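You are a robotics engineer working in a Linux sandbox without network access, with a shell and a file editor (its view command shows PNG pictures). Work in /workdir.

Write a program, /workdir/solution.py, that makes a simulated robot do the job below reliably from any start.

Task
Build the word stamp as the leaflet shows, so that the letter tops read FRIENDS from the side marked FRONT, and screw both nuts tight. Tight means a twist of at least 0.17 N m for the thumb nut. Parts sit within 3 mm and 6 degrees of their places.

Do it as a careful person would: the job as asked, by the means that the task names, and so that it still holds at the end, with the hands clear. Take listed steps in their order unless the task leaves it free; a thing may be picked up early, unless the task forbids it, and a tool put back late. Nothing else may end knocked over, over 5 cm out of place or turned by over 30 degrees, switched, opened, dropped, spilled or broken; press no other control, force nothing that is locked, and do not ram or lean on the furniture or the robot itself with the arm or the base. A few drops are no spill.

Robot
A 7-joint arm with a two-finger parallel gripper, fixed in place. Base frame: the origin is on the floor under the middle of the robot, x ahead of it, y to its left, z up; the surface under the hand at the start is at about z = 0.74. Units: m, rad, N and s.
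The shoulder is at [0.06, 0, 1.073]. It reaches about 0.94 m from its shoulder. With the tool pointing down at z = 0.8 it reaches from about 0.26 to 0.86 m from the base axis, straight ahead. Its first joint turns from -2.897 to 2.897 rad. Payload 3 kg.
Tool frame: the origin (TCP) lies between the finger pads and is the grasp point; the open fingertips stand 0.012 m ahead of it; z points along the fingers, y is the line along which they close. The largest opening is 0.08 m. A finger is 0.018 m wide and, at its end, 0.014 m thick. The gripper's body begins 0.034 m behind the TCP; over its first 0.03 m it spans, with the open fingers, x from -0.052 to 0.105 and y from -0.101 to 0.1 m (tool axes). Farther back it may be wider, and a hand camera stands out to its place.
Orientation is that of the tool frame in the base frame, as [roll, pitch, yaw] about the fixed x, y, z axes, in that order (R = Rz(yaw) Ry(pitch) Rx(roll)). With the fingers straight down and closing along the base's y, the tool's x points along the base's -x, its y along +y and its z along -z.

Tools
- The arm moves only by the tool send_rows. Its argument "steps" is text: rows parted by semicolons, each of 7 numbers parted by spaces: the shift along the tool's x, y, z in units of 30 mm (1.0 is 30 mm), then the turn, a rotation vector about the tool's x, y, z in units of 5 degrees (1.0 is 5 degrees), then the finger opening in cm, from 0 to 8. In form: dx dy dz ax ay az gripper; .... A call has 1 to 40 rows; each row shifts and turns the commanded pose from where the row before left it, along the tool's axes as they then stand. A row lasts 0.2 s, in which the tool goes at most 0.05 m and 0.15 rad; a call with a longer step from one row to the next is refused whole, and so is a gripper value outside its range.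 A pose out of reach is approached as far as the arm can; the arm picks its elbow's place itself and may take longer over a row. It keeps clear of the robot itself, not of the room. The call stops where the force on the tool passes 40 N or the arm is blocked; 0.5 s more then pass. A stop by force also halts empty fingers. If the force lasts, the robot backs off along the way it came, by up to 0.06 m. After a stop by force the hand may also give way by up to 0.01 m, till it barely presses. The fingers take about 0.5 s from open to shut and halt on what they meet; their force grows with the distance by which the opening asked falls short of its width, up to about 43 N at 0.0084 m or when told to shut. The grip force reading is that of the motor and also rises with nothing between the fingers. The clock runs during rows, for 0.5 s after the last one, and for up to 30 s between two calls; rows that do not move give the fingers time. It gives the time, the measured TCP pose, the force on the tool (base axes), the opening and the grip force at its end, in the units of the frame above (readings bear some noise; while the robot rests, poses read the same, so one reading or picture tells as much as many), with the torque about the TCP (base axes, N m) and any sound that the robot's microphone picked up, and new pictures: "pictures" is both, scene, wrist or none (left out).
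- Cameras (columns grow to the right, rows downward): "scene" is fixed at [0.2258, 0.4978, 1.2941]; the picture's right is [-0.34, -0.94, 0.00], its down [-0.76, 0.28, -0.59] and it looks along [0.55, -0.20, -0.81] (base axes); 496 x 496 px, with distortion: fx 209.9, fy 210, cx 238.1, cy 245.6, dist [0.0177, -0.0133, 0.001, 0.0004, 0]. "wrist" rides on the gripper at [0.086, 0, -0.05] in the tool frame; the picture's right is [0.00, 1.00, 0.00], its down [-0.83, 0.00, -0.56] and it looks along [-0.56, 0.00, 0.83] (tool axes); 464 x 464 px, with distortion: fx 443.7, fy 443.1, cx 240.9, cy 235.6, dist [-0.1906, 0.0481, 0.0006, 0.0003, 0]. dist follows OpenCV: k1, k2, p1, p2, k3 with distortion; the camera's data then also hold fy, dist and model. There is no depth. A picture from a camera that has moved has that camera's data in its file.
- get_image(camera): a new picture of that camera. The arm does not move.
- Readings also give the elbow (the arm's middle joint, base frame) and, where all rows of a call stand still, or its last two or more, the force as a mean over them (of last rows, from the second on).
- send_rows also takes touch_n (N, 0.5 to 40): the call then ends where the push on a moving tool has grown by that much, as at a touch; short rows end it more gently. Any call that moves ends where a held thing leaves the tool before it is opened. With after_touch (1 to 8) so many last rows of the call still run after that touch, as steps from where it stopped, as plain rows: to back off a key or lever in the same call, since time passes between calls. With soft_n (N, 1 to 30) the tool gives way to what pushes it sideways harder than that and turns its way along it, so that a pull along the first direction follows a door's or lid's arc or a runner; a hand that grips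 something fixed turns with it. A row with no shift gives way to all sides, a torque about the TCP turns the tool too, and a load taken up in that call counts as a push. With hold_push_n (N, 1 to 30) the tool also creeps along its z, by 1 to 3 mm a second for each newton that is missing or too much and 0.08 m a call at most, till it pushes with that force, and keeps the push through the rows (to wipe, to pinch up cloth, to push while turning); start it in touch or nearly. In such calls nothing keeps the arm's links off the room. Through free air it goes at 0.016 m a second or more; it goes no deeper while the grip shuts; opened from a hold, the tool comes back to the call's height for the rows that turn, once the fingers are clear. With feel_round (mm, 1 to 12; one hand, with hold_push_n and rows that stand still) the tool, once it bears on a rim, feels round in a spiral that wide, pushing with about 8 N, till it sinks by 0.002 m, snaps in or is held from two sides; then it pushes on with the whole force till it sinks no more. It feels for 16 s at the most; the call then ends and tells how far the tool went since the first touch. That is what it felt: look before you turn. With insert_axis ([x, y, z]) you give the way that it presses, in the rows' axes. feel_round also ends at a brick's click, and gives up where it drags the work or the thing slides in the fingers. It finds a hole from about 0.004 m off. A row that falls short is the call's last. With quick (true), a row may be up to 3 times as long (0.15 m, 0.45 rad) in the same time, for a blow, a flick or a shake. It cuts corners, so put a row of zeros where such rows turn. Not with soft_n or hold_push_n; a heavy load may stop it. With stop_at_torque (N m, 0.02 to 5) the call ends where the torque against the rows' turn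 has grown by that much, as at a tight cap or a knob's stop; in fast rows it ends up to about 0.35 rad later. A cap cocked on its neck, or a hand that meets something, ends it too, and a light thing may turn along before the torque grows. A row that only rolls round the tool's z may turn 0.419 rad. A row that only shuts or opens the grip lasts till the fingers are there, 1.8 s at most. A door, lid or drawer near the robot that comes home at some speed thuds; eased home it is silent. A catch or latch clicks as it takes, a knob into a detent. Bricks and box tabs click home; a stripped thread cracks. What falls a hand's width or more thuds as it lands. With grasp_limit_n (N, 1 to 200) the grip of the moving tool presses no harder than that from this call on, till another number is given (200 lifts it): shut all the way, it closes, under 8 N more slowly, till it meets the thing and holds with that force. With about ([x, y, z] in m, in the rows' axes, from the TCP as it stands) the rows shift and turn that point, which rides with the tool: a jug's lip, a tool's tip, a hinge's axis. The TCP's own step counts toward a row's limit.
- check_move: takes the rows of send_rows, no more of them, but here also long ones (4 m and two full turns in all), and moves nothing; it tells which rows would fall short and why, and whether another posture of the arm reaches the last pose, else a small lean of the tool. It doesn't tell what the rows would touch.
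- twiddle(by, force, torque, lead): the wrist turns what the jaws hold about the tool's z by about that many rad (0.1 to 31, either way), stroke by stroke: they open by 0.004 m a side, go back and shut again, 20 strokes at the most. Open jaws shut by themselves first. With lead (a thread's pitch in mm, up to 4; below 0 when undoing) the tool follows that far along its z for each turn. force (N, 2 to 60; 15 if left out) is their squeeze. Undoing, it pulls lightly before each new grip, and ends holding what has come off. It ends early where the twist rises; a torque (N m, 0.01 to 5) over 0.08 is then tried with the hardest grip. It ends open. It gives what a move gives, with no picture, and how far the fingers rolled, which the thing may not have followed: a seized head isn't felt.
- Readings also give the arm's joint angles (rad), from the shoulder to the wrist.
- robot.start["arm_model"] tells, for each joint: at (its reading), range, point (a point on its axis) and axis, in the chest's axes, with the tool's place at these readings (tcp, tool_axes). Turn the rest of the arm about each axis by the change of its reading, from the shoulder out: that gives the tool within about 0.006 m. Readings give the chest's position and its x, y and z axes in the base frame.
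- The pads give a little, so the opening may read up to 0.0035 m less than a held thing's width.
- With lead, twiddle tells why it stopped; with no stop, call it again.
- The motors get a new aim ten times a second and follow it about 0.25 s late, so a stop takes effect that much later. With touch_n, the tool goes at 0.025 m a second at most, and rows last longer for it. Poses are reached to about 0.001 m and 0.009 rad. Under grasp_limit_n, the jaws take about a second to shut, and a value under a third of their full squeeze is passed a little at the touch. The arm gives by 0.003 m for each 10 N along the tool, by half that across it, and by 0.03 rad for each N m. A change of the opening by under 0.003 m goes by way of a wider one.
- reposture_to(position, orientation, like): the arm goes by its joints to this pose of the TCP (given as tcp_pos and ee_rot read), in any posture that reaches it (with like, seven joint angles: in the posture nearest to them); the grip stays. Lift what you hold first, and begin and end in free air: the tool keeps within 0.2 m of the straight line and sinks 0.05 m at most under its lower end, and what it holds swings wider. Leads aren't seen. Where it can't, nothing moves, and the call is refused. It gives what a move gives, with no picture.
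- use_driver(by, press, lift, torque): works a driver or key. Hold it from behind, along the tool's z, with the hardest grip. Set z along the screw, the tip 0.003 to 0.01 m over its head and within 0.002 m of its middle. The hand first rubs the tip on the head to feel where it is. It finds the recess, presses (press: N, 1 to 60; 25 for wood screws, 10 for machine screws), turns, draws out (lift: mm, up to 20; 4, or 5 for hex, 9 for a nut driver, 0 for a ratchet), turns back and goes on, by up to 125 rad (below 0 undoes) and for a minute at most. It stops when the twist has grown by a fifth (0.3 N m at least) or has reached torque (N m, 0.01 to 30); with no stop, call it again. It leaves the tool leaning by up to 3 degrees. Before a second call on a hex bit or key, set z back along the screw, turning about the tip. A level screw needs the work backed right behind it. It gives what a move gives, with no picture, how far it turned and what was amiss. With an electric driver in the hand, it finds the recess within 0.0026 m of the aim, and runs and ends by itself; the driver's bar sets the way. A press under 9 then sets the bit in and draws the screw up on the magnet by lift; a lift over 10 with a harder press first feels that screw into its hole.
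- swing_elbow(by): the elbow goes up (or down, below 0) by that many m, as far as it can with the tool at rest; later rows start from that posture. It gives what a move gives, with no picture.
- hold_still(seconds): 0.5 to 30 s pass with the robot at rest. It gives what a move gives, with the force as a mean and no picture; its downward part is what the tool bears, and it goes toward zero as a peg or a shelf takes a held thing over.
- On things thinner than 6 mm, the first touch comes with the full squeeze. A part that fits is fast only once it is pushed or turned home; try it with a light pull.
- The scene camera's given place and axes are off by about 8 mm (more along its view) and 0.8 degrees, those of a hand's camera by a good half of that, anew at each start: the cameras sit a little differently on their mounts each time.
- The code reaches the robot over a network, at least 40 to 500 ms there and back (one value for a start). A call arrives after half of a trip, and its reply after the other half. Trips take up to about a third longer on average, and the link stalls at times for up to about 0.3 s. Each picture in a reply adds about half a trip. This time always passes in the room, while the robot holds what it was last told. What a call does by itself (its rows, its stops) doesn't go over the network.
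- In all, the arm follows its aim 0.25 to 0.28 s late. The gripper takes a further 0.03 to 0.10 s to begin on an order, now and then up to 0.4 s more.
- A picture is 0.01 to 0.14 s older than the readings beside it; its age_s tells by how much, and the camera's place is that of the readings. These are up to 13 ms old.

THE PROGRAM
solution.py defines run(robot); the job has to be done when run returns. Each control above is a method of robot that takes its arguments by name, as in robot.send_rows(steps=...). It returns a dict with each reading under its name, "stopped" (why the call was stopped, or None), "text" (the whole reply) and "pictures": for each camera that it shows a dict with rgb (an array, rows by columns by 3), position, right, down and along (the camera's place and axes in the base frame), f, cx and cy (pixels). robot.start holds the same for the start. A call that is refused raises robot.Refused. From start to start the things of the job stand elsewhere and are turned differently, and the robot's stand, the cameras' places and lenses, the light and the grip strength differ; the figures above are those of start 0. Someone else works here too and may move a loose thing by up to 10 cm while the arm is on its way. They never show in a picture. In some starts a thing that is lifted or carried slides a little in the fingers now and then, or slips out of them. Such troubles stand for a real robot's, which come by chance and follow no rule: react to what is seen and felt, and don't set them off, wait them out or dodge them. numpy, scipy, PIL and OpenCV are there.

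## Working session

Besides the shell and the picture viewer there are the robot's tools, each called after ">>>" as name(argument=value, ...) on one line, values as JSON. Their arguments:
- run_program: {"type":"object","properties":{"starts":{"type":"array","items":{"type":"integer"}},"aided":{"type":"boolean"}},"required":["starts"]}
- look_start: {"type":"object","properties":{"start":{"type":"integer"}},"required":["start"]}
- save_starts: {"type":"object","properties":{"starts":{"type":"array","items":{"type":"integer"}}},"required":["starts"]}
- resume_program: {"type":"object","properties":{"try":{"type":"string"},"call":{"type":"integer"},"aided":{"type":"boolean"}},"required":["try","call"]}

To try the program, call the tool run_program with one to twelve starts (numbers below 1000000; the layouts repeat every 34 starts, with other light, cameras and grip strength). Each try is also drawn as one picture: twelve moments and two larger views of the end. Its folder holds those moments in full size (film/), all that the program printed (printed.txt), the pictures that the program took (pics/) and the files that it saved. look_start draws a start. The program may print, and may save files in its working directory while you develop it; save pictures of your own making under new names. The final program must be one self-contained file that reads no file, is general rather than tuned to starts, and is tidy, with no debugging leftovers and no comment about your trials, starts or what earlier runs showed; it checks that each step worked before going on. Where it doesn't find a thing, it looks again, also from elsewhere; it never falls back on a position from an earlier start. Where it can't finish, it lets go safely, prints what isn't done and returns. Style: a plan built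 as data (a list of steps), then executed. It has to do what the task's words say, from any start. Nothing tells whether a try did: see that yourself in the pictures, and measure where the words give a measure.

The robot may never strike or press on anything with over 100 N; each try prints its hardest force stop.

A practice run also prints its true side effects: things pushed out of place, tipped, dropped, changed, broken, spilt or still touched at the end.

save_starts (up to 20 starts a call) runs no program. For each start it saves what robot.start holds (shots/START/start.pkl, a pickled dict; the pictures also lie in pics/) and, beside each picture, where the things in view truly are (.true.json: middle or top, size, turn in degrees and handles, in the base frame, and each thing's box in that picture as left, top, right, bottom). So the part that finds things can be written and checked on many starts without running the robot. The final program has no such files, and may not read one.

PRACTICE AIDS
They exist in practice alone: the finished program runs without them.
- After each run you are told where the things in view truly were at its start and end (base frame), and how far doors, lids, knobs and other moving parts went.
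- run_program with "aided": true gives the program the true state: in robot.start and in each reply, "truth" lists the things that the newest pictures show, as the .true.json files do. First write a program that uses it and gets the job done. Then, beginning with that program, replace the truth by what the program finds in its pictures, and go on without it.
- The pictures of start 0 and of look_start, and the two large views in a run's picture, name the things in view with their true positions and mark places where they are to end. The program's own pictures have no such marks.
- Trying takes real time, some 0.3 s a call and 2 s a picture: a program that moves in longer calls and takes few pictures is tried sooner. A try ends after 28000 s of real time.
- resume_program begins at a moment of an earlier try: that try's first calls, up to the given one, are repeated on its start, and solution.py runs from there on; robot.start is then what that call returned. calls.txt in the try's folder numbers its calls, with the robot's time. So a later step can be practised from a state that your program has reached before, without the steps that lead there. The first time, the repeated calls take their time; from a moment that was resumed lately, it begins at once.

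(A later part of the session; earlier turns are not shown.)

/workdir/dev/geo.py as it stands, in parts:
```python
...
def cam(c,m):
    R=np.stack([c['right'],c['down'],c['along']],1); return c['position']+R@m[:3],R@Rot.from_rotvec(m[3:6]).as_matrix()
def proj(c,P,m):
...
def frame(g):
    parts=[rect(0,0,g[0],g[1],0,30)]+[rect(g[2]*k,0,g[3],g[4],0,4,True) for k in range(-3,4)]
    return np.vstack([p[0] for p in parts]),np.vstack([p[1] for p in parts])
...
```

View /workdir/dev/a.png

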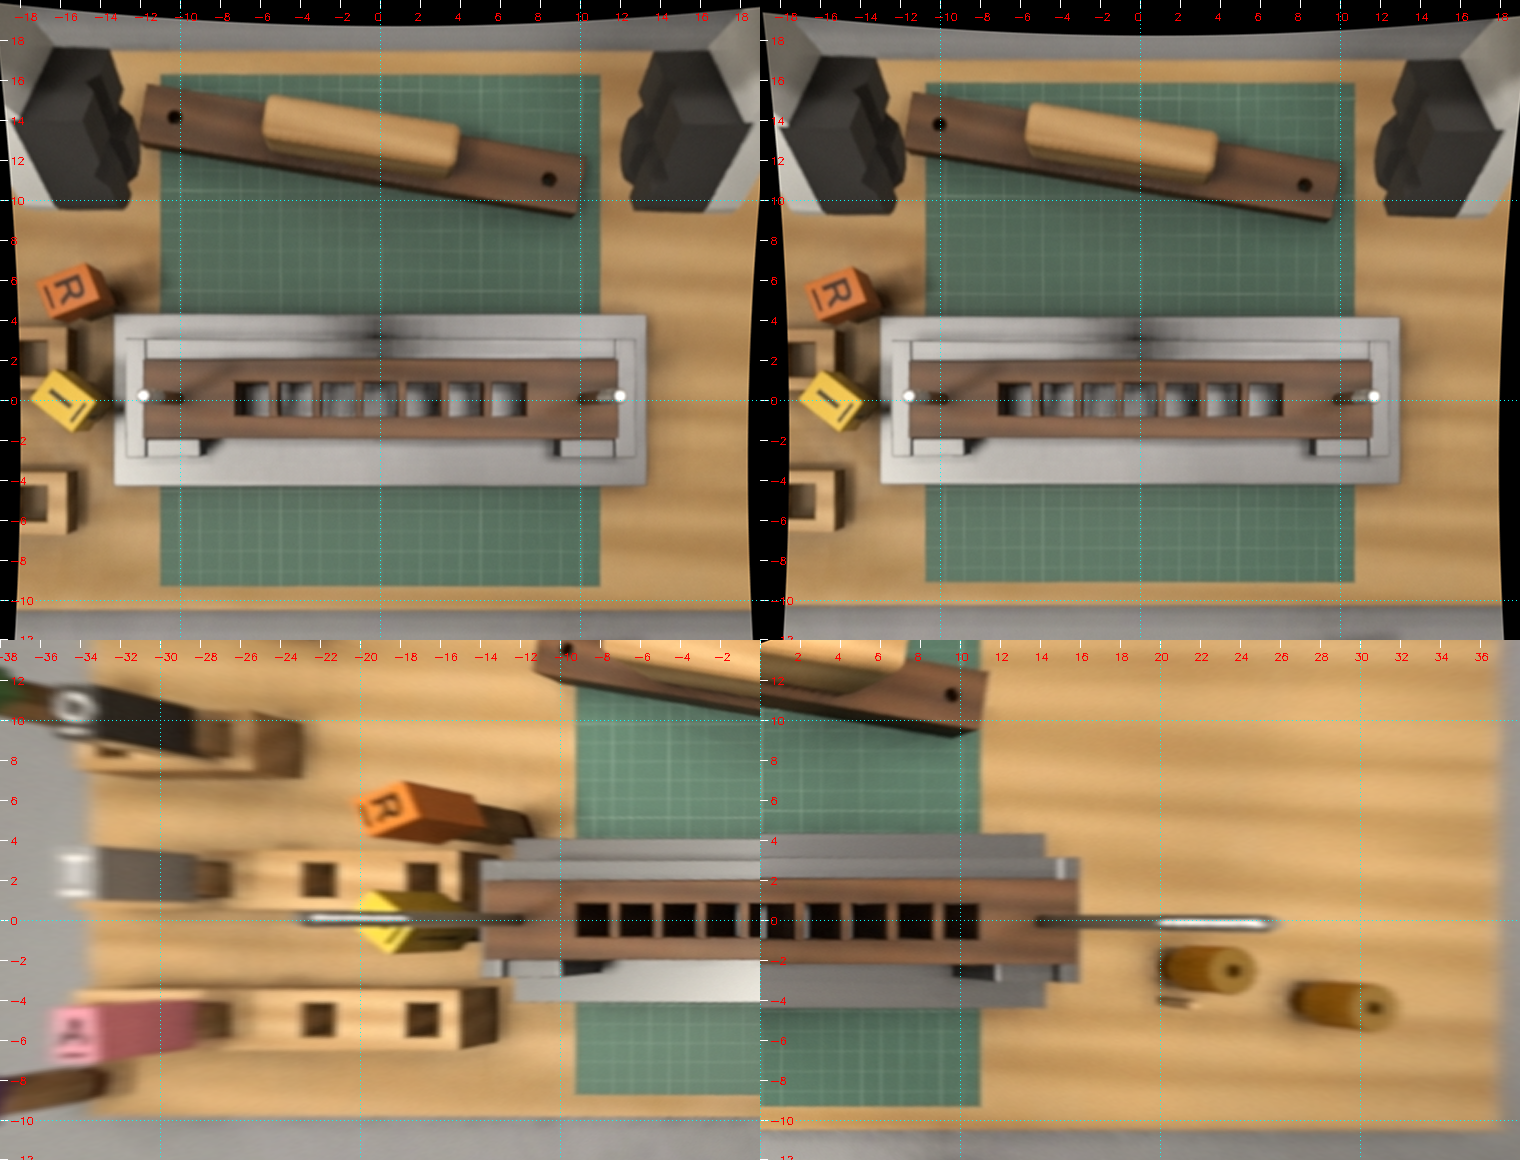

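```bash
mkdir -p /workdir/src; cd /workdir/src; cat > a_base.py <<'E'
"""Builds the word stamp FRIENDS: seven letter pegs, the handle bar and two thumb nuts.

Poses are 4 x 4 matrices in the bench frame. Its origin is the middle of the letter frame's top,
x runs along the word, y away from the FRONT side and z up. Lengths are in m, angles in degrees.
"""
from dataclasses import dataclass, field
from itertools import product

import cv2
import numpy as np
from numpy.linalg import inv, norm
from scipy.optimize import least_squares
from scipy.spatial.transform import Rotation


class Trouble(Exception):
    """A step did not work out."""


# ---------------------------------------------------------------- geometry

def pose(axes=np.eye(3), origin=(0, 0, 0)):
    T = np.eye(4)
    T[:3, :3], T[:3, 3] = axes, origin
    return T


def shift(x=0.0, y=0.0, z=0.0):
    return pose(origin=(x, y, z))


def turn(axis, angle):
    return pose(Rotation.from_euler(axis, angle, degrees=True).as_matrix())


def twist(d):
    """The pose given by a shift (m) and a rotation vector (rad)."""
    return pose(cv2.Rodrigues(np.array(d[3:6], float))[0], d[:3])


def rotvec(T):
    return Rotation.from_matrix(T[..., :3, :3]).as_rotvec()


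def apply(T, points):
    return np.asarray(points) @ T[:3, :3].T + T[:3, 3]


def unit(v):
    return v / np.maximum(norm(v, axis=-1, keepdims=True), 1e-12)


def angle_between(a, b):
    return np.degrees(np.arccos(np.clip(np.sum(unit(a) * unit(b), -1), -1, 1)))


def heading_of(v):
    return np.degrees(np.arctan2(v[1], v[0]))


def wrap(angle):
    return (angle + 180) % 360 - 180


def hand_pose(point, heading, lean=0.0):
    """Fingers down at point, the camera facing heading; a positive lean lifts the camera's side."""
    return shift(*point) @ turn("z", heading) @ turn("y", 180 + lean)


def span(*limits):
    """A box (pose, half sizes) from its x, y and z ranges."""
    low, high = np.array(limits, float).T
    return shift(*(low + high) / 2), (high - low) / 2


def placed(T, boxes):
    return [(T @ B, half) for B, half in boxes]


def skin(boxes, step):
    """Points that cover the faces of boxes."""
    points = []
    for B, half in boxes:
        ticks = [np.linspace(-h, h, int(np.ceil(2 * h / step)) + 1) for h in half]
        grid = np.stack(np.meshgrid(*ticks), -1).reshape(-1, 3)
        points.append(apply(B, grid[np.isclose(abs(grid), half).any(1)]))
    return np.vstack(points)


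def distance(points, boxes):
    """The least distance from any of the points to any of the boxes."""
    low, high, least = points.min(0), points.max(0), 0.05
    for B, half in boxes:
        reach = abs(B[:3, :3]) @ half + least
        if np.all(B[:3, 3] + reach > low) and np.all(B[:3, 3] - reach < high):
            outside = np.maximum(abs((points - B[:3, 3]) @ B[:3, :3]) - half, 0)
            least = min(least, np.sqrt(np.einsum("ij,ij->i", outside, outside).min()))
    return least


def hidden(points, eye, boxes):
    """Which points have one of the boxes between them and the eye."""
    covered = np.zeros(len(points), bool)
    for B, half in boxes:
        start = (points - B[:3, 3]) @ B[:3, :3]
        way = (eye - points) @ B[:3, :3] + 1e-12
        a, b = (1e-4 - half - start) / way, (half - 1e-4 - start) / way
        leave = np.maximum(a, b).min(1)
        covered |= (np.minimum(a, b).max(1) < leave) & (leave > 0)
    return covered


E
cat > b_kit.py <<'E'
# ---------------------------------------------------------------- the kit's dimensions

BOARD_Z, TABLE_Z = -0.030, -0.039
SOCKET_PITCH, SOCKET_HALF = 0.0195, 0.00765
STUD_X, STUD_TOP = 0.092, 0.045
FRAME = span((-0.108, 0.108), (-0.018, 0.018), (-0.014, 0))
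BOARD = span((-0.37, 0.37), (-0.105, 0.175), (TABLE_Z - 0.02, BOARD_Z))
TABLE = span((-2, 2), (-2, 2), (TABLE_Z - 0.2, TABLE_Z))
MAT = span((-0.11, 0.11), (-0.093, 0.163), (TABLE_Z, BOARD_Z))
PLATE = span((-0.13, 0.13), (-0.042, 0.042), (BOARD_Z, -0.022))
CLAMP = span((-0.118, 0.118), (-0.028, 0.028), (BOARD_Z, -0.004))
STUDS = [span((x - 0.003, x + 0.003), (-0.003, 0.003), (0, STUD_TOP)) for x in (-STUD_X, STUD_X)]
RACKS = [span((-0.345, end), (y - 0.016, y + 0.016), (BOARD_Z, -0.018))
         for y, end in ((-0.05, -0.15), (0.02, -0.15), (0.09, -0.254))]
RACK_SLOTS = [(x, y) for y, n in ((-0.05, 4), (0.02, 4), (0.09, 2)) for x in -0.326 + 0.0522 * np.arange(n)]
PINS = [span((x - 0.002, x + 0.002), (-0.042, -0.038), (BOARD_Z, -0.019)) for x in (0.20, 0.27)]
FIXTURES = [FRAME, PLATE, CLAMP, *STUDS, *RACKS, *PINS]

# The hand, in the tool frame.
CAMERA = pose([[0, -0.828, -0.56], [1, 0, 0], [0, -0.56, 0.828]], (0.086, 0, -0.05))
HAND_BODY = skin([span((-0.022, 0.022), (-0.102, 0.102), (-0.06, -0.034)),
                  span((-0.032, 0.032), (-0.102, 0.102), (-0.16, -0.06)),
                  span((-0.053, -0.03), (-0.025, 0.025), (-0.095, -0.047)),
                  (CAMERA @ shift(z=-0.011), np.array([0.02, 0.014, 0.013]))], 0.006)
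HAND_NECK = skin([span((-0.047, 0.047), (-0.047, 0.047), (-0.29, -0.1))], 0.02)


def fingers(gap):
    """The two fingers as boxes in the tool frame."""
    finger = [span((-0.009, 0.009), (gap / 2, gap / 2 + 0.014), (-0.012, 0.012)),
              span((-0.0105, 0.0105), (gap / 2 + 0.002, gap / 2 + 0.021), (-0.022, -0.012)),
              span((-0.0105, 0.0105), (gap / 2, gap / 2 + 0.027), (-0.036, -0.022))]
    return finger + placed(turn("z", 180), finger)


E
cat > c_view.py <<'E'
# ---------------------------------------------------------------- pictures

class View:
    """A picture with its camera's pose. mount corrects the given pose, in the camera's axes."""

    def __init__(self, picture, place=np.eye(4), mount=np.zeros(6), tool=None, gap=0.08):
        self.picture, self.tool = picture, tool
        self.rgb = picture["rgb"].astype(np.float32)
        self.given = pose(np.c_[picture["right"], picture["down"], picture["along"]], picture["position"])
        self.focal = np.array([picture["f"], picture.get("fy", picture["f"])])
        self.centre = np.array([picture["cx"], picture["cy"]])
        self.dist = np.array(picture.get("dist", np.zeros(5)), float)
        self.fingers = [] if tool is None else placed(tool, fingers(gap))
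        self.locate(place, mount)

    def locate(self, place, mount):
        self.pose = inv(place) @ self.given @ twist(mount)
        self.eye = self.pose[:3, 3]
        return self

    def project(self, points):
        d = (np.asarray(points) - self.eye) @ self.pose[:3, :3]
        depth = np.maximum(d[..., 2], 1e-3)
        x, y = d[..., 0] / depth, d[..., 1] / depth
        k1, k2, p1, p2, k3 = self.dist
        r = np.minimum(x * x + y * y, 3.0)
        gain = 1 + r * (k1 + r * (k2 + r * k3))
        bent = [x * gain + 2 * p1 * x * y + p2 * (r + 2 * x * x), y * gain + p1 * (r + 2 * y * y) + 2 * p2 * x * y]
        return np.stack(bent, -1) * self.focal + self.centre

    def ray(self, pixel):
        flat = (np.array(pixel, float) - self.centre) / self.focal
        x, y = cv2.undistortPoints(flat.reshape(1, 1, 2), np.eye(3), self.dist).ravel()
        return unit(self.pose[:3, :3] @ [x, y, 1])

    def on_level(self, pixel, z):
        way = self.ray(pixel)
        return self.eye + way * (z - self.eye[2]) / min(way[2], -0.05)

    def scale(self, point):
        """Pixels per metre at a point."""
        return self.focal[0] / norm(point - self.eye)

    def inside(self, pixels, margin=4):
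        return np.all((pixels > margin) & (pixels < np.array(self.rgb.shape[1::-1]) - margin), -1)

    def shows(self, points, margin=4):
        points = np.reshape(points, (-1, 3))
        wide = [(B, half + 0.002) for B, half in self.fingers]
        return self.inside(self.project(points), margin) & ~hidden(points, self.eye, wide)

    def rectify(self, image, xs, ys, z):
        """The image as seen from above on the level z; rows follow ys, columns xs."""
        X, Y = np.meshgrid(xs, ys)
        return sample(image, self.project(np.stack([X, Y, np.full_like(X, z)], -1)), cv2.BORDER_CONSTANT)


def sample(image, pixels, border=cv2.BORDER_REPLICATE):
    grid = pixels.astype(np.float32).reshape(len(pixels), -1, 2)
    values = cv2.remap(image, grid, None, cv2.INTER_LINEAR, borderMode=border)
    return values.reshape(pixels.shape[:-1] + image.shape[2:])


def warmth(rgb):
    return (rgb[..., 0] - rgb[..., 2]) / (rgb.sum(-1) + 40)


def greenness(rgb):
    return (rgb[..., 1] - rgb[..., 0]) / (rgb.sum(-1) + 40)


def rectangle(half_x, half_y, z=0.0, step=0.004):
    """Points along a level rectangle, their tangents and their outward normals."""
    points, outs = [], []
    for (out, along, depth, length), sign in product((([1, 0, 0], [0, 1, 0], half_x, half_y),
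                                                      ([0, 1, 0], [1, 0, 0], half_y, half_x)), (-1, 1)):
        for t in np.linspace(0.002 - length, length - 0.002, max(4, int(2 * length / step))):
            points.append(sign * depth * np.array(out) + t * np.array(along) + [0, 0, z])
            outs.append(sign * np.array(out, float))
    return np.array(points), np.cross(outs, [0, 0, 1]), np.array(outs)


def edge_pixels(view, points, tangents, outs):
    """Where edge points show, and the picture's direction across each edge, toward outs."""
    pixels = view.project(points)
    across = unit(view.project(points + 1e-4 * tangents) - pixels)[:, ::-1] * [1, -1]
    outward = np.sum(across * (view.project(points + 1e-4 * outs) - pixels), 1)
    return pixels, across * np.where(outward < 0, -1, 1)[:, None]


def profiles(image, pixels, across, offsets):
    line = pixels[:, None] + offsets[:, None] * across[:, None]
    along = (across[:, ::-1] * [1, -1])[:, None]
    return sum(sample(image, line + k * along) for k in (-1, 0, 1)) / 3


def peak(strength, offsets):
    """The offset and height of each row's peak."""
    rows, i = np.arange(len(strength)), np.clip(strength.argmax(1), 1, strength.shape[1] - 2)
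    a, b, c = strength[rows, i - 1], strength[rows, i], strength[rows, i + 1]
    part = np.clip(0.5 * (a - c) / np.minimum(a - 2 * b + c, -1e-6), -1, 1)
    return offsets[i] + part * (offsets[1] - offsets[0]), b


def falling_edges(signal, pixels, across, reach):
    """Near each pixel, the place where the signal falls most steeply, and that fall."""
    offsets = np.arange(-reach, reach + 0.01, 0.5)
    fall = profiles(signal, pixels, across, offsets - 1) - profiles(signal, pixels, across, offsets + 1)
    offset, strength = peak(fall, offsets)
    return pixels + offset[:, None] * across, strength


def best_overlay(signal, pixels, across, reach, zooms=(1.0,), spins=(0.0,)):
    """Shifts, zooms and spins an outline in the picture till the signal falls across it the most."""
    smooth = cv2.GaussianBlur(signal, (0, 0), 1.5)
    slope = np.dstack([cv2.Sobel(smooth, cv2.CV_32F, 1, 0), cv2.Sobel(smooth, cv2.CV_32F, 0, 1)]) / 8
    ticks = np.arange(-reach, reach + 0.1, 2.0)
    moves = np.stack(np.meshgrid(ticks, ticks), -1).reshape(-1, 1, 2)
    middle, best = pixels.mean(0), (-np.inf, pixels)
    for zoom, spin in product(zooms, spins):
        trials = middle + zoom * (pixels - middle) @ turn("z", spin)[:2, :2].T + moves
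        fall = -np.sum(sample(slope, trials, cv2.BORDER_CONSTANT) * across, -1)
        score = np.tanh(fall / 4).mean(1)
        if score.max() > best[0]:
            best = (score.max(), trials[score.argmax()])
    return best[1]


def robust_fit(residuals, spreads, tolerance):
    """The change of some parameters, each with its expected spread, that suits the residuals best."""
    spreads = np.asarray(spreads, float)

    def weighed(d):
        r = residuals(d * spreads) / tolerance
        return np.r_[np.sign(r) * np.sqrt(np.log1p(r * r)), d]

    return least_squares(weighed, np.zeros(len(spreads)), method="lm", diff_step=None, max_nfev=25 * len(spreads),
                         ftol=1e-5).x * spreads


# ---------------------------------------------------------------- finding the board and the frame

def find_board(view, z):
    """The bench frame as a picture in the base frame shows it (wooden board, green mat), and how well."""
    cell, size = 0.006, 70
    xs, ys = np.arange(-0.7, 1.5, cell), np.arange(-1.4, 1.4, cell)
    seen = view.rectify(np.ones(view.rgb.shape[:2], np.float32), xs, ys, z) > 0.99
    maps = []
    for feature in (warmth(view.rgb), greenness(view.rgb)):
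        flat = view.rectify(feature, xs, ys, z)
        maps.append(np.where(seen, flat - np.median(flat[seen]), 0).astype(np.float32))
    ticks = np.arange(-size, size + 1) * cell
    grid = np.stack([*np.meshgrid(ticks, ticks), np.zeros((len(ticks),) * 2)], -1)
    X, Y = np.meshgrid(xs[size:-size], ys[size:-size])
    best = (-np.inf, None)
    for yaw in range(-180, 180, 2):
        local = apply(turn("z", -yaw), grid)

        def within(box, margin=0.0):
            return np.all(abs(local - box[0][:3, 3])[..., :2] < box[1][:2] + margin, -1)

        mat, metal = within(MAT) & ~within(PLATE), within(PLATE)
        wood, around = within(BOARD) & ~mat & ~metal, within(BOARD, 0.04) & ~within(BOARD)
        warm = wood / wood.sum() - 0.5 * around / around.sum() - 0.5 * mat / mat.sum()
        green = mat / mat.sum() - 0.5 * wood / wood.sum() - 0.25 * (around / around.sum() + metal / metal.sum())
        score = sum(cv2.matchTemplate(m, t.astype(np.float32), cv2.TM_CCORR) for m, t in zip(maps, (warm, 2 * green)))
        back = turn("z", yaw)[:2, 1]
        score[(X * back[0] + Y * back[1] < 0) | (np.hypot(X, Y) > 1.0)] = -1
        i = np.unravel_index(score.argmax(), score.shape)
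        if score[i] > best[0]:
            best = (score[i], shift(X[i], Y[i], z - BOARD_Z) @ turn("z", yaw))
    return best[1], best[0]


def frame_outline():
    """The edges of the frame's top face, the sockets' among them."""
    parts = [rectangle(*FRAME[1][:2], step=0.007)]
    for k in range(-3, 4):
        points, tangents, outs = rectangle(SOCKET_HALF, SOCKET_HALF)
        parts.append((points + [k * SOCKET_PITCH, 0, 0], tangents, -outs))
    return [np.vstack(p) for p in zip(*parts)]


def fit_frame(views, place, mount, reach):
    """Fits the frame's place and the wrist camera's mount together; also gives the share of edges met."""
    outline = frame_outline()
    signals = [v.rgb[..., 0] - v.rgb[..., 2] for v in views]
    for stage, near in enumerate((4, 4, 3, 2)):
        marks = []
        for view, signal in zip(views, signals):
            pixels, across = edge_pixels(view.locate(place, mount), *outline)
            if stage == 0:
                pixels = best_overlay(signal, pixels, across, reach, (0.94, 0.97, 1, 1.03, 1.06),
                                      np.arange(-4, 5, 2) if reach > 30 else (-1, 0, 1))
            found, strength = falling_edges(signal, pixels, across, near)
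            use = view.inside(pixels) & (strength > 3)
            marks.append((view, outline[0][use], found[use], across[use]))

        def misses(d):
            T, m = place @ twist([*d[:3], 0, 0, d[3]]), mount + d[4:]
            return np.concatenate([np.sum((v.locate(T, m).project(p) - f) * n, 1) for v, p, f, n in marks])

        d = robust_fit(misses, [0.02, 0.02, 0.004, 0.05, *[0.004] * 3, *[0.006] * 3], 3.0 if stage == 0 else 0.5)
        share = np.sum(abs(misses(d)) < 1) / (len(views) * len(outline[0]))
        place, mount = place @ twist([*d[:3], 0, 0, d[3]]), mount + d[4:]
    return place, mount, share


E
cat > e_arm.py <<'E'
# ---------------------------------------------------------------- the arm

class Arm:
    """Moves the tool to poses in the bench frame and takes pictures."""

    def __init__(self, robot):
        self.robot, self.state = robot, robot.start
        self.place, self.mount = np.eye(4), np.zeros(6)
        self.opening = min(self.state["finger_gap"], 0.08)
        self.aim = self.measured()
        model = robot.start["arm_model"]
        chest = pose(np.transpose(robot.start["chest axes"]), robot.start["chest position"])
        self.rest, self.limits = np.array(model["at"]), np.array(model["range"])
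        self.pivots, self.axes = apply(chest, model["point"]), unit(np.array(model["axis"]) @ chest[:3, :3].T)
        self.rest_tool = chest @ pose(Rotation.from_matrix(np.transpose(model["tool_axes"])).as_matrix(), model["tcp"])

    def measured(self):
        """The tool's pose in the base frame."""
        return pose(Rotation.from_euler("xyz", self.state["ee_rot"]).as_matrix(), self.state["tcp_pos"])

    @property
    def tool(self):
        return inv(self.place) @ self.measured()

    @property
    def gap(self):
        return self.state["finger_gap"]

    @property
    def joints(self):
        return np.array(self.state["joint angles"])

    def forward(self, joints):
        """Tool poses, joint points and joint axes in the base frame, for rows of joint angles."""
        T, points, axes = np.tile(np.eye(4), (len(joints), 1, 1)), [], []
        for i, (pivot, axis) in enumerate(zip(self.pivots, self.axes)):
            points.append(T[:, :3, :3] @ pivot + T[:, :3, 3])
            axes.append(T[:, :3, :3] @ axis)
            step = np.tile(np.eye(4), (len(joints), 1, 1))
            step[:, :3, :3] = Rotation.from_rotvec(np.outer(joints[:, i] - self.rest[i], axis)).as_matrix()
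            step[:, :3, 3] = pivot - step[:, :3, :3] @ pivot
            T = T @ step
        return T @ self.rest_tool, np.stack(points, 1), np.stack(axes, 1)

    def solve(self, poses):
        """Elbow-up joint angles for tool poses, and which of the poses they reach with room to spare."""
        goal = self.place @ np.asarray(poses)
        q = np.tile([0, 0.5, 0, 1.9, 0, 0.8, 0.0], (len(goal), 1))
        q[:, 0] = np.arctan2(goal[:, 1, 3], goal[:, 0, 3])
        middle = self.limits[6].mean()
        q[:, 6] = (q[:, 0] - np.arctan2(-goal[:, 0, 1], goal[:, 1, 1]) - middle + np.pi) % (2 * np.pi) - np.pi + middle
        low, high = self.limits[:, 0] + 0.1, self.limits[:, 1] - 0.1
        low[3] = 0.68
        for k in range(32):
            T, points, axes = self.forward(q)
            miss = np.hstack([goal[:, :3, 3] - T[:, :3, 3], 0.3 * rotvec(goal @ T.transpose(0, 2, 1) * 1.0)
                              if False else 0.3 * rotvec(goal[:, :3, :3] @ T[:, :3, :3].transpose(0, 2, 1))])
            J = np.concatenate([np.cross(axes, T[:, None, :3, 3] - points), 0.3 * axes], 2)
            pull = np.array([0, 0, 1e-3, 0, 3e-4, 0, 0]) * (k < 18)
            normal = J @ J.transpose(0, 2, 1) + np.diag(pull + (2e-3 if k < 18 else 1e-4))
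            step = np.linalg.solve(normal, J @ miss[..., None] - (pull * q)[..., None])[..., 0]
            q = np.clip(q + step * np.minimum(1, 0.4 / (abs(step).max(1, keepdims=True) + 1e-9)), low, high)
        return q, (norm(miss, axis=1) < 0.001) & (abs(q[:, 2]) < 0.9)

    def wrist(self, joints):
        """Points around the arm's wrist, in the bench frame."""
        centre = apply(inv(self.place), self.forward(joints[None])[1][0, 4])
        return centre + 0.085 * unit(np.array([d for d in product((-1, 0, 1), repeat=3) if any(d)], float))

    def send(self, rows, **options):
        self.state = self.robot.send_rows(steps=";".join(rows), **options)
        return self.state["stopped"]

    def row(self, move=np.zeros(3), spin=np.zeros(3)):
        return " ".join(f"{v:.5f}" for v in (*move / 0.03, *np.degrees(spin) / 5, self.opening * 100))

    def move(self, goal, step=0.03, **options):
        """Goes straight to a pose, by at most step a row. Tells why it stopped short, if it did."""
        goal = self.place @ goal
        way, spin = goal[:3, 3] - self.aim[:3, 3], rotvec(inv(self.aim) @ goal)
        count = int(np.clip(np.ceil(max(norm(way) / step, norm(spin) / 0.1)), 1, 40))
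        rows = [self.row((self.aim @ twist([0, 0, 0, *spin * k / count]))[:3, :3].T @ way / count, spin / count)
                for k in range(count)]
        stopped = self.send(rows, **options)
        self.aim = self.measured() if stopped else goal
        return stopped

    def settle(self, goal, tolerance=0.0004):
        """Goes to a pose and trims away what the readings show to be left."""
        stopped = self.move(goal, 0.01)
        for _ in range(5):
            miss = goal @ inv(self.tool)
            way, spin = goal[:3, 3] - self.tool[:3, 3], rotvec(miss)
            if stopped or (norm(way[:2]) < tolerance and abs(way[2]) < 0.001 and norm(spin) < 0.005):
                break
            aim = inv(self.place) @ self.aim
            stopped = self.move(pose(twist([0, 0, 0, *0.7 * spin])[:3, :3] @ aim[:3, :3], aim[:3, 3] + 0.7 * way))
        return stopped

    def nudge(self, way, step=0.01, **options):
        """Shifts the commanded pose."""
        return self.move(shift(*way) @ inv(self.place) @ self.aim, step, **options)

    def grip(self, opening, **options):
        self.opening = float(np.clip(opening, 0, 0.08))
        self.send([self.row()] * 3, **options)

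    def swing(self, goal, joints):
        """Goes to a pose by the joints."""
        goal = self.place @ goal
        self.state = self.robot.reposture_to(position=goal[:3, 3].tolist(), like=joints.tolist(),
                                             orientation=Rotation.from_matrix(goal[:3, :3]).as_euler("xyz").tolist())
        self.aim = self.measured() if self.state["stopped"] else goal
        return self.state["stopped"]

    def look(self):
        picture = self.robot.get_image(camera="wrist")["pictures"]["wrist"]
        return View(picture, self.place, self.mount, self.tool, self.gap)


E
python3 - <<'E'
s=open('e_arm.py').read()
s=s.replace("""0.3 * rotvec(goal @ T.transpose(0, 2, 1) * 1.0)
                              if False else 0.3 * rotvec(goal[:, :3, :3] @ T[:, :3, :3].transpose(0, 2, 1))])""","0.3 * rotvec(goal @ inv(T))])")
open('e_arm.py','w').write(s)
E
cd /workdir; cat src/a_base.py src/b_kit.py src/c_view.py src/e_arm.py > dev/lib.py
cat > dev/t_board.py <<'E'
import sys,pickle,json,time; sys.path.insert(0,'dev')
from lib import *
def true_frame(s):
    T=json.load(open(f'shots/{s}/pics/000_scene.true.json'))['things']+json.load(open(f'shots/{s}/pics/000_wrist.true.json'))['things']
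    D={t['name']:t for t in T}
    if 'letter frame' in D: return np.array(D['letter frame']['centre']),D['letter frame']['yaw']
    if 'pink letter peg' in D: y=D['pink letter peg']['yaw']; return np.array(D['pink letter peg']['centre'])-turn('z',y)[:3,:3]@[-0.2735,-0.05,0],y
    return None,None
if __name__=='__main__':
  for s in range(34):
    d=pickle.load(open(f'shots/{s}/start.pkl','rb')); t=time.time()
    P,sc=find_board(View(d['pictures']['scene']),0.749); o,y=true_frame(s)
    print(s,round(sc,3),P[:2,3].round(3),round(heading_of(P[:,0])),None if o is None else (((P[:2,3]-o[:2])*1e3).round(),y),round(time.time()-t,1),end=' | ' if s%2==0 else '\n')
  import json
  L=[g['pictures']['wrist'] for g in pickle.load(open('runs/006_start0/log.pkl','rb'))]
  P=shift(0.58,0.37,0.779)@turn('z',-42); t=time.time()
  P,m,sh=fit_frame([View(L[0])],P,np.zeros(6),44); print(P[:3,3],heading_of(P[:,0]),m,sh,time.time()-t)
  P,m,sh=fit_frame([View(L[i]) for i in (0,1,3,4,2)],P,m,24); print(P[:3,3],heading_of(P[:,0]),m*[1e3,1e3,1e3,57,57,57],sh,time.time()-t)
E
python3 dev/t_board.py
```

```text
0 0.312 [0.554 0.388] -46 (array([-14.,   4.]), -45.0) 3.5 | 1 0.41 [0.542 0.43 ] -44 (array([10., 11.]), -45.0) 3.3
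2 0.415 [ 0.644 -0.104] -88 (array([ 21., -24.]), -90.0) 3.6 | 3 0.393 [0.644 0.418] -46 (array([ 5., 34.]), -45.0) 3.6
4 0.355 [ 0.65  -0.254] -86 (array([ 27., -24.]), -90.0) 3.4 | 5 0.413 [0.68  0.274] -44 None 4.0
6 0.354 [0.548 0.376] -46 None 3.9 | 7 0.396 [ 0.632 -0.17 ] -88 (array([ 9., 11.]), -90.0) 4.1
8 0.334 [ 0.62  -0.248] -88 (array([ -3., -18.]), -90.0) 4.0 | 9 0.423 [0.584 0.376] -44 (array([16., -8.]), -45.0) 4.0
10 0.256 [0.74  0.388] -40 (array([31., 75.]), -45.0) 3.7 | 11 0.375 [0.686 0.28 ] -44 (array([12.,  2.]), -45.0) 3.2
12 0.423 [ 0.626 -0.086] -88 (array([ 3., -6.]), -90.0) 3.3 | 13 0.284 [0.632 0.292] -46 (array([ -7., -21.]), -45.0) 3.3
14 0.397 [ 0.62  -0.242] -88 (array([ -3., -11.]), -90.0) 3.6 | 15 0.375 [ 0.644 -0.206] -90 None 3.6
16 0.409 [0.608 0.346] -44 (array([ 5., -3.]), -45.0) 3.4 | 17 0.379 [ 0.638 -0.17 ] -88 (array([15., 10.]), -90.0) 3.9
18 0.381 [ 0.656 -0.224] -88 (array([33.,  7.]), -90.0) 3.3 | 19 0.394 [0.602 0.352] -44 None 3.3
20 0.373 [0.674 0.28 ] -44 None 3.1 | 21 0.35 [0.578 0.382] -44 (array([10., -2.]), -45.0) 3.0
22 0.397 [0.59  0.382] -44 (array([22., -2.]), -45.0) 3.3 | 23 0.374 [ 0.62 -0.23] -92 None 3.5
24 0.417 [ 0.626 -0.098] -92 None 3.1 | 25 0.409 [ 0.638 -0.116] -90 (array([15., 14.]), -90.0) 3.0
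26 0.412 [ 0.608 -0.17 ] -92 (array([-15.,  11.]), -90.0) 3.4 | 27 0.399 [0.596 0.334] -46 None 3.2
28 0.339 [0.728 0.34 ] -44 (array([19., 27.]), -45.0) 3.3 | 29 0.395 [0.56  0.388] -46 (array([-8.,  4.]), -45.0) 3.3
30 0.428 [0.638 0.37 ] -46 (array([ -1., -14.]), -45.0) 3.0 | 31 0.406 [ 0.626 -0.23 ] -90 (array([3., 1.]), -90.0) 3.2
32 0.411 [0.608 0.424] -46 None 3.3 | 33 0.374 [ 0.632 -0.104] -90 None 3.3
[0.56642031 0.38008953 0.77385711] -44.99644547275278 [-0.00069031  0.00093171 -0.00505589  0.0077357   0.0024234  -0.00035795] 0.989010989010989 0.9998877048492432
[0.56668723 0.38380642 0.77852182] -45.33786944954263 [ 1.30267642  5.82856542 -8.81048792  0.69934359  0.22308935  0.31311177] 0.9681318681318681 2.0913572311401367
```

```bash
cd /workdir; python3 - <<'E'
s=open('src/c_view.py').read()
i=s.index("    spreads = np.asarray(spreads, float)"); j=s.index("# ---------------------------------------------------------------- finding the board")
s=s[:i]+'''    spreads = np.asarray(spreads, float)
    d = np.zeros(len(spreads))
    for _ in range(2):
        base = residuals(d * spreads) / tolerance
        J = np.stack([(residuals((d + 1e-3 * e) * spreads) / tolerance - base) / 1e-3 for e in np.eye(len(d))], 1)
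        step = np.zeros(len(d))
        for slack in (16, 8, 4, 2, 1, 1, 1, 1):
            weighed = J.T / (1 + (base + J @ step) ** 2 / slack)
            step = -np.linalg.solve(weighed @ J + np.eye(len(d)), weighed @ base + d)
        d += step
    return d * spreads


'''+s[j:]
open('src/c_view.py','w').write(s)
s=open('src/a_base.py').read().replace("from scipy.optimize import least_squares\n","")
open('src/a_base.py','w').write(s)
E
cat > src/f_bench.py <<'E'
# ---------------------------------------------------------------- getting about

class Bench:
    """What is known of the things on the table, and safe ways for the arm among them."""

    def __init__(self, robot):
        self.robot, self.arm = robot, Arm(robot)
        self.things = {}
        self.surroundings = [(shift(0, 0.285, 0.094) @ turn("x", 54), np.array([0.26, 0.17, 0.012])),
                             span((-0.5, 0.5), (-0.3, 0.45), (TABLE_Z, 0.02))]
        self.held = None
        self.grasp = None

    def obstacles(self, but=()):
        boxes = FIXTURES + self.surroundings
        for thing in self.things.values():
            if thing.pose is not None and thing is not self.held and not any(thing is other for other in but):
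                boxes = boxes + thing.boxes()
        return boxes

    def hand_points(self, gap):
        return np.vstack([HAND_BODY, HAND_NECK, skin(fingers(gap), 0.003)])

    def moving_points(self):
        points = self.hand_points(self.arm.gap)
        if self.held is None:
            return points
        return np.vstack([points, skin(placed(self.grasp, self.held.shape), 0.005)])

    def room(self, tool, joints, points, boxes):
        return distance(np.vstack([apply(tool, points), self.arm.wrist(joints)]), boxes)

    def path_is_clear(self, start, end, margin):
        points, boxes = self.moving_points(), self.obstacles() + [TABLE, BOARD]
        path = np.linspace(start, end, int(abs(end - start).max() / 0.06) + 3)
        tools = inv(self.arm.place) @ self.arm.forward(path)[0]
        rooms = [self.room(T, q, points, boxes) for T, q in zip(tools, path)]
        return min(rooms) >= min(margin, 0.9 * rooms[0], 0.9 * rooms[-1])

    def travel(self, goal):
        """Brings the hand through free air to a pose, going up first where the direct way is too tight."""
        arm, here = self.arm, self.arm.tool
        for height in (-1.0, 0.11, 0.16, 0.22):
            stops = [shift(z=height - T[2, 3]) @ T for T in (here, goal) if height - T[2, 3] > 0.01] + [goal]
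            joints, reached = arm.solve(stops)
            stops, joints = [T for T, ok in zip(stops, reached) if ok], joints[reached]
            if reached[-1] and all(self.path_is_clear(a, b, 0.025) for a, b in zip([arm.joints, *joints], joints)):
                break
        else:
            raise Trouble("no clear way for the arm")
        for T, q in zip(stops, joints):
            try:
                stopped = arm.swing(T, q)
            except self.robot.Refused:
                stopped = arm.move(T) or norm(arm.tool[:3, 3] - T[:3, 3]) > 0.01
            if stopped:
                raise Trouble(f"the arm stopped on its way ({stopped})")

    def look_at(self, target, far, heading, lean):
        """Takes a picture of a point from as near to the wished side and slant as the arm can."""
        options = [(h, l) for h in heading + np.arange(-180, 180, 15) for l in range(-30, 41, 10)]
        options.sort(key=lambda o: abs(o[0] - heading) / 4 + abs(o[1] - lean))
        poses = [hand_pose(target, *o) @ pose(CAMERA[:3, :3]) @ shift(z=-far) @ inv(CAMERA) for o in options]
        joints, reached = self.arm.solve(poses)
        points, boxes = self.moving_points(), self.obstacles() + [TABLE, BOARD]
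        for T, q, ok in zip(poses, joints, reached):
            if ok and self.room(T, q, points, boxes) > 0.025:
                self.travel(T)
                return self.arm.look()
        raise Trouble("no place to look from")


E
cat > src/g_setup.py <<'E'
def find_frame(bench):
    """Finds the board in the scene picture, then the frame and the wrist camera's mount from close by."""
    arm = bench.arm
    arm.place, _ = find_board(View(bench.robot.start["pictures"]["scene"]), 0.749)
    first = bench.look_at((0, 0.03, BOARD_Z), 0.42, 90, 20)
    arm.place, _ = find_board(View(first.picture), 0.749)
    arm.place, _, share = fit_frame([first], arm.place, arm.mount, 32)
    print("first", share)
    views = [first] + [bench.look_at((x, y, 0), 0.22, heading, lean) for x, y, heading, lean in (
        (0.06, 0, 90, 20), (-0.06, 0, 90, -10), (-0.03, 0.04, 180, 10), (0.03, -0.04, 0, 10))]
    arm.place, arm.mount, share = fit_frame(views, arm.place, arm.mount, 28)
    print("frame", arm.place[:3, 3].round(4), heading_of(arm.place[:, 0]), (arm.mount * [1e3, 1e3, 1e3, 57, 57, 57]).round(2), share)
    return views


E
cat > dev/collect.py <<'E'
import pickle
def run(robot):
    b=Bench(robot); arm=b.arm; truth={}; log=[]
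    def note(tr):
        for t in tr or []:
            truth[t['name']+(str(round(t['centre'][1]*50)) if 'nut' in t['name'] else '')]=t
    note(robot.start.get('truth'))
    gi=robot.get_image
    def look():
        r=gi(camera='wrist'); note(r.get('truth'))
        return View(r['pictures']['wrist'],arm.place,arm.mount,arm.tool,arm.gap)
    arm.look=look
    arm.grip(0.08)
    views=find_frame(b); log+=[('cal',v.picture,arm.place@v.tool) for v in views]
    for x,y,h in ((0.28,-0.15,90),(0.28,0.08,90),(-0.04,0.08,90),(-0.36,0.08,90),(-0.36,-0.15,90),(-0.04,-0.15,90)):
        v=b.look_at((x,y,TABLE_Z),0.42,h,20); log.append(('survey',v.picture,arm.place@v.tool))
    b.surroundings=b.surroundings[:1]
    rng=np.random.default_rng(int(robot.start['tcp_pos'][0]*1e4))
    for name,t in list(truth.items()):
        n=name.split()[0]
        if n in ('orange','yellow','handle','thumb') or t['tilt'] or (n in 'red green teal blue purple'.split() and rng.random()<0.35):
            p=apply(inv(arm.place),t['centre']); h=rng.uniform(0,180)
            for far,hh,l in ((0.3 if n=='handle' else 0.2,h,20),(0.25 if n=='handle' else 0.17,h+rng.choice([-90,90]),0))[:1 if n=='thumb' else 2]:
                try: v=b.look_at(p,far,hh,l); log.append((name,v.picture,arm.place@v.tool))
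                except Trouble as e: print(name,e)
    pickle.dump(dict(log=log,truth=truth,place=arm.place,mount=arm.mount),open('log.pkl','wb'))
E
cat src/a_base.py src/b_kit.py src/c_view.py src/e_arm.py src/f_bench.py src/g_setup.py > dev/lib.py; cat dev/lib.py dev/collect.py > solution.py
python3 - <<'E'
import sys,pickle,time; sys.path.insert(0,'dev')
from lib import *
L=[g['pictures']['wrist'] for g in pickle.load(open('runs/006_start0/log.pkl','rb'))]
for ids in ((0,1,3,4,2),(0,5,8,1,3),(0,6,7,9,10),range(11)):
  P=shift(0.567,0.381,0.776)@turn('z',-44.5); t=time.time()
  P,m,sh=fit_frame([View(L[i]) for i in ids],P,np.zeros(6),28); print(P[:3,3].round(4),round(heading_of(P[:,0]),2),(m*[1e3,1e3,1e3,57,57,57]).round(2),sh,time.time()-t)
E
```

```text
[0.5667 0.3838 0.7785] -45.34 [ 1.31  5.82 -8.81  0.7   0.22  0.31] 0.9714285714285714 1.1371500492095947
[0.5667 0.3837 0.778 ] -45.39 [ 2.24  2.44 -8.23  0.06  0.01  0.34] 0.9307692307692308 1.0971014499664307
[0.5668 0.3839 0.7788] -44.99 [ 1.7   4.24 -9.01  0.38  0.17 -0.04] 0.9318681318681319 1.013373851776123
[0.5668 0.3838 0.7788] -45.01 [ 1.54  3.92 -8.9   0.29  0.2   0.01] 0.9305694305694305 2.4722063541412354
```

>>> run_program(starts=[8,10], aided=true)

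```text
start 8: the program crashed; ended at 88 s after 47 calls; force stops 0; side effects: none; picture: runs/007_start8/film.png
truly, at the start (base frame, m): red letter peg middle [0.716, -0.098, 0.767], turned 82.0 degrees; orange letter peg middle [0.677, -0.019, 0.767], turned 178.0 degrees; yellow letter peg middle [0.669, 0.204, 0.758], turned -31.0 degrees; green letter peg middle [0.649, 0.227, 0.758], turned 6.0 degrees; teal letter peg middle [0.742, -0.151, 0.767], turned 15.0 degrees; blue letter peg middle [0.629, 0.126, 0.767], turned 93.0 degrees; purple letter peg middle [0.557, 0.212, 0.749], turned 111.0 degrees; handle bar middle [0.736, -0.347, 0.765], turned -107.0 degrees; thumb nut middle [0.583, -0.43, 0.756], turned 90.0 degrees; thumb nut middle [0.583, -0.5, 0.756], turned 90.0 degrees; letter frame middle [0.623, -0.23, 0.794], turned -90.0 degrees
truly, at the end (base frame, m): red letter peg middle [0.716, -0.098, 0.767], turned 82.0 degrees; orange letter peg middle [0.677, -0.019, 0.767], turned 178.0 degrees; yellow letter peg middle [0.669, 0.204, 0.758], turned -31.0 degrees; green letter peg middle [0.649, 0.227, 0.758], turned 6.0 degrees; teal letter peg middle [0.742, -0.151, 0.767], turned 15.0 degrees; blue letter peg middle [0.629, 0.126, 0.767], turned 93.0 degrees; purple letter peg middle [0.557, 0.212, 0.749], turned 111.0 degrees; handle bar middle [0.736, -0.347, 0.765], turned -107.0 degrees; thumb nut middle [0.583, -0.43, 0.756], turned 90.0 degrees; thumb nut middle [0.583, -0.5, 0.756], turned 90.0 degrees; letter frame middle [0.623, -0.23, 0.794], turned -90.0 degrees; word stamp board middle [0.658, -0.23, 0.757], turned -90.0 degrees; pink long-sleeved baby top middle [0.887, -0.592, 0.766]; word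 stamp leaflet middle [0.931, -0.217, 0.873], turned -90.0 degrees
first 0.989010989010989
frame [ 0.6233 -0.2305  0.7784] -90.06323664465998 [-0.43  0.35  0.31  0.08 -0.31  0.02] 0.9131868131868132
Traceback (most recent call last):
  File "solution.py", line 584, in run
    if n in ('orange','yellow','handle','thumb') or t['tilt'] or (n in 'red green teal blue purple'.split() and rng.random()<0.35):
                                                    ~^^^^^^^^
KeyError: 'tilt'

start 10: the program crashed; ended at 65 s after 39 calls; force stops 0; side effects: none; picture: runs/007_start10/film.png
truly, at the start (base frame, m): red letter peg middle [0.469, 0.205, 0.758], turned 50.0 degrees; orange letter peg middle [0.645, 0.529, 0.767], turned -109.0 degrees; yellow letter peg middle [0.503, 0.323, 0.749], turned -19.0 degrees; green letter peg middle [0.398, 0.648, 0.758], turned -47.0 degrees; teal letter peg middle [0.716, 0.463, 0.767], turned -138.0 degrees; blue letter peg middle [0.675, 0.558, 0.767], turned -64.0 degrees; purple letter peg middle [0.566, 0.257, 0.758], turned 31.0 degrees; handle bar middle [0.827, 0.304, 0.765], turned 129.0 degrees; thumb nut middle [0.8, 0.148, 0.756], turned -50.0 degrees; thumb nut middle [0.872, 0.094, 0.756], turned 135.0 degrees; pink letter peg middle [0.481, 0.471, 0.767], turned -45.0 degrees; letter frame middle [0.709, 0.313, 0.794], turned -45.0 degrees; grey letter peg middle [0.53, 0.52, 0.767], turned -45.0 degrees; word stamp board middle [0.734, 0.338, 0.757], turned -45.0 degrees; black letter peg middle [0.58, 0.57, 0.767], turned -45.0 degrees
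truly, at the end (base frame, m): red letter peg middle [0.469, 0.205, 0.758], turned 50.0 degrees; orange letter peg middle [0.645, 0.529, 0.767], turned -109.0 degrees; yellow letter peg middle [0.503, 0.323, 0.749], turned -19.0 degrees; green letter peg middle [0.398, 0.648, 0.758], turned -47.0 degrees; teal letter peg middle [0.716, 0.463, 0.767], turned -138.0 degrees; blue letter peg middle [0.675, 0.558, 0.767], turned -64.0 degrees; purple letter peg middle [0.566, 0.257, 0.758], turned 31.0 degrees; handle bar middle [0.827, 0.304, 0.765], turned 129.0 degrees; thumb nut middle [0.8, 0.148, 0.756], turned -50.0 degrees; thumb nut middle [0.872, 0.094, 0.756], turned 135.0 degrees; letter frame middle [0.709, 0.313, 0.794], turned -45.0 degrees; word stamp board middle [0.734, 0.338, 0.757], turned -45.0 degrees; pink long-sleeved baby top middle [1.152, 0.244, 0.766]; word stamp leaflet middle [0.919, 0.511, 0.873], turned -42.0 degrees
first 0.8791208791208791
frame [0.7082 0.314  0.7783] -45.107711831941785 [ 1.1  -4.57 -0.3  -0.24  0.36  0.75] 0.7758241758241758
Traceback (most recent call last):
  File "solution.py", line 584, in run
    if n in ('orange','yellow','handle','thumb') or t['tilt'] or (n in 'red green teal blue purple'.split() and rng.random()<0.35):
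                                                    ~^^^^^^^^
KeyError: 'tilt'
```

```bash
cd /workdir; sed -i "s/or t\['tilt'\] or/or (t.get('tilt') and 'peg' in name) or/" dev/collect.py; cat dev/lib.py dev/collect.py > solution.py
```

```text
(no output)
```

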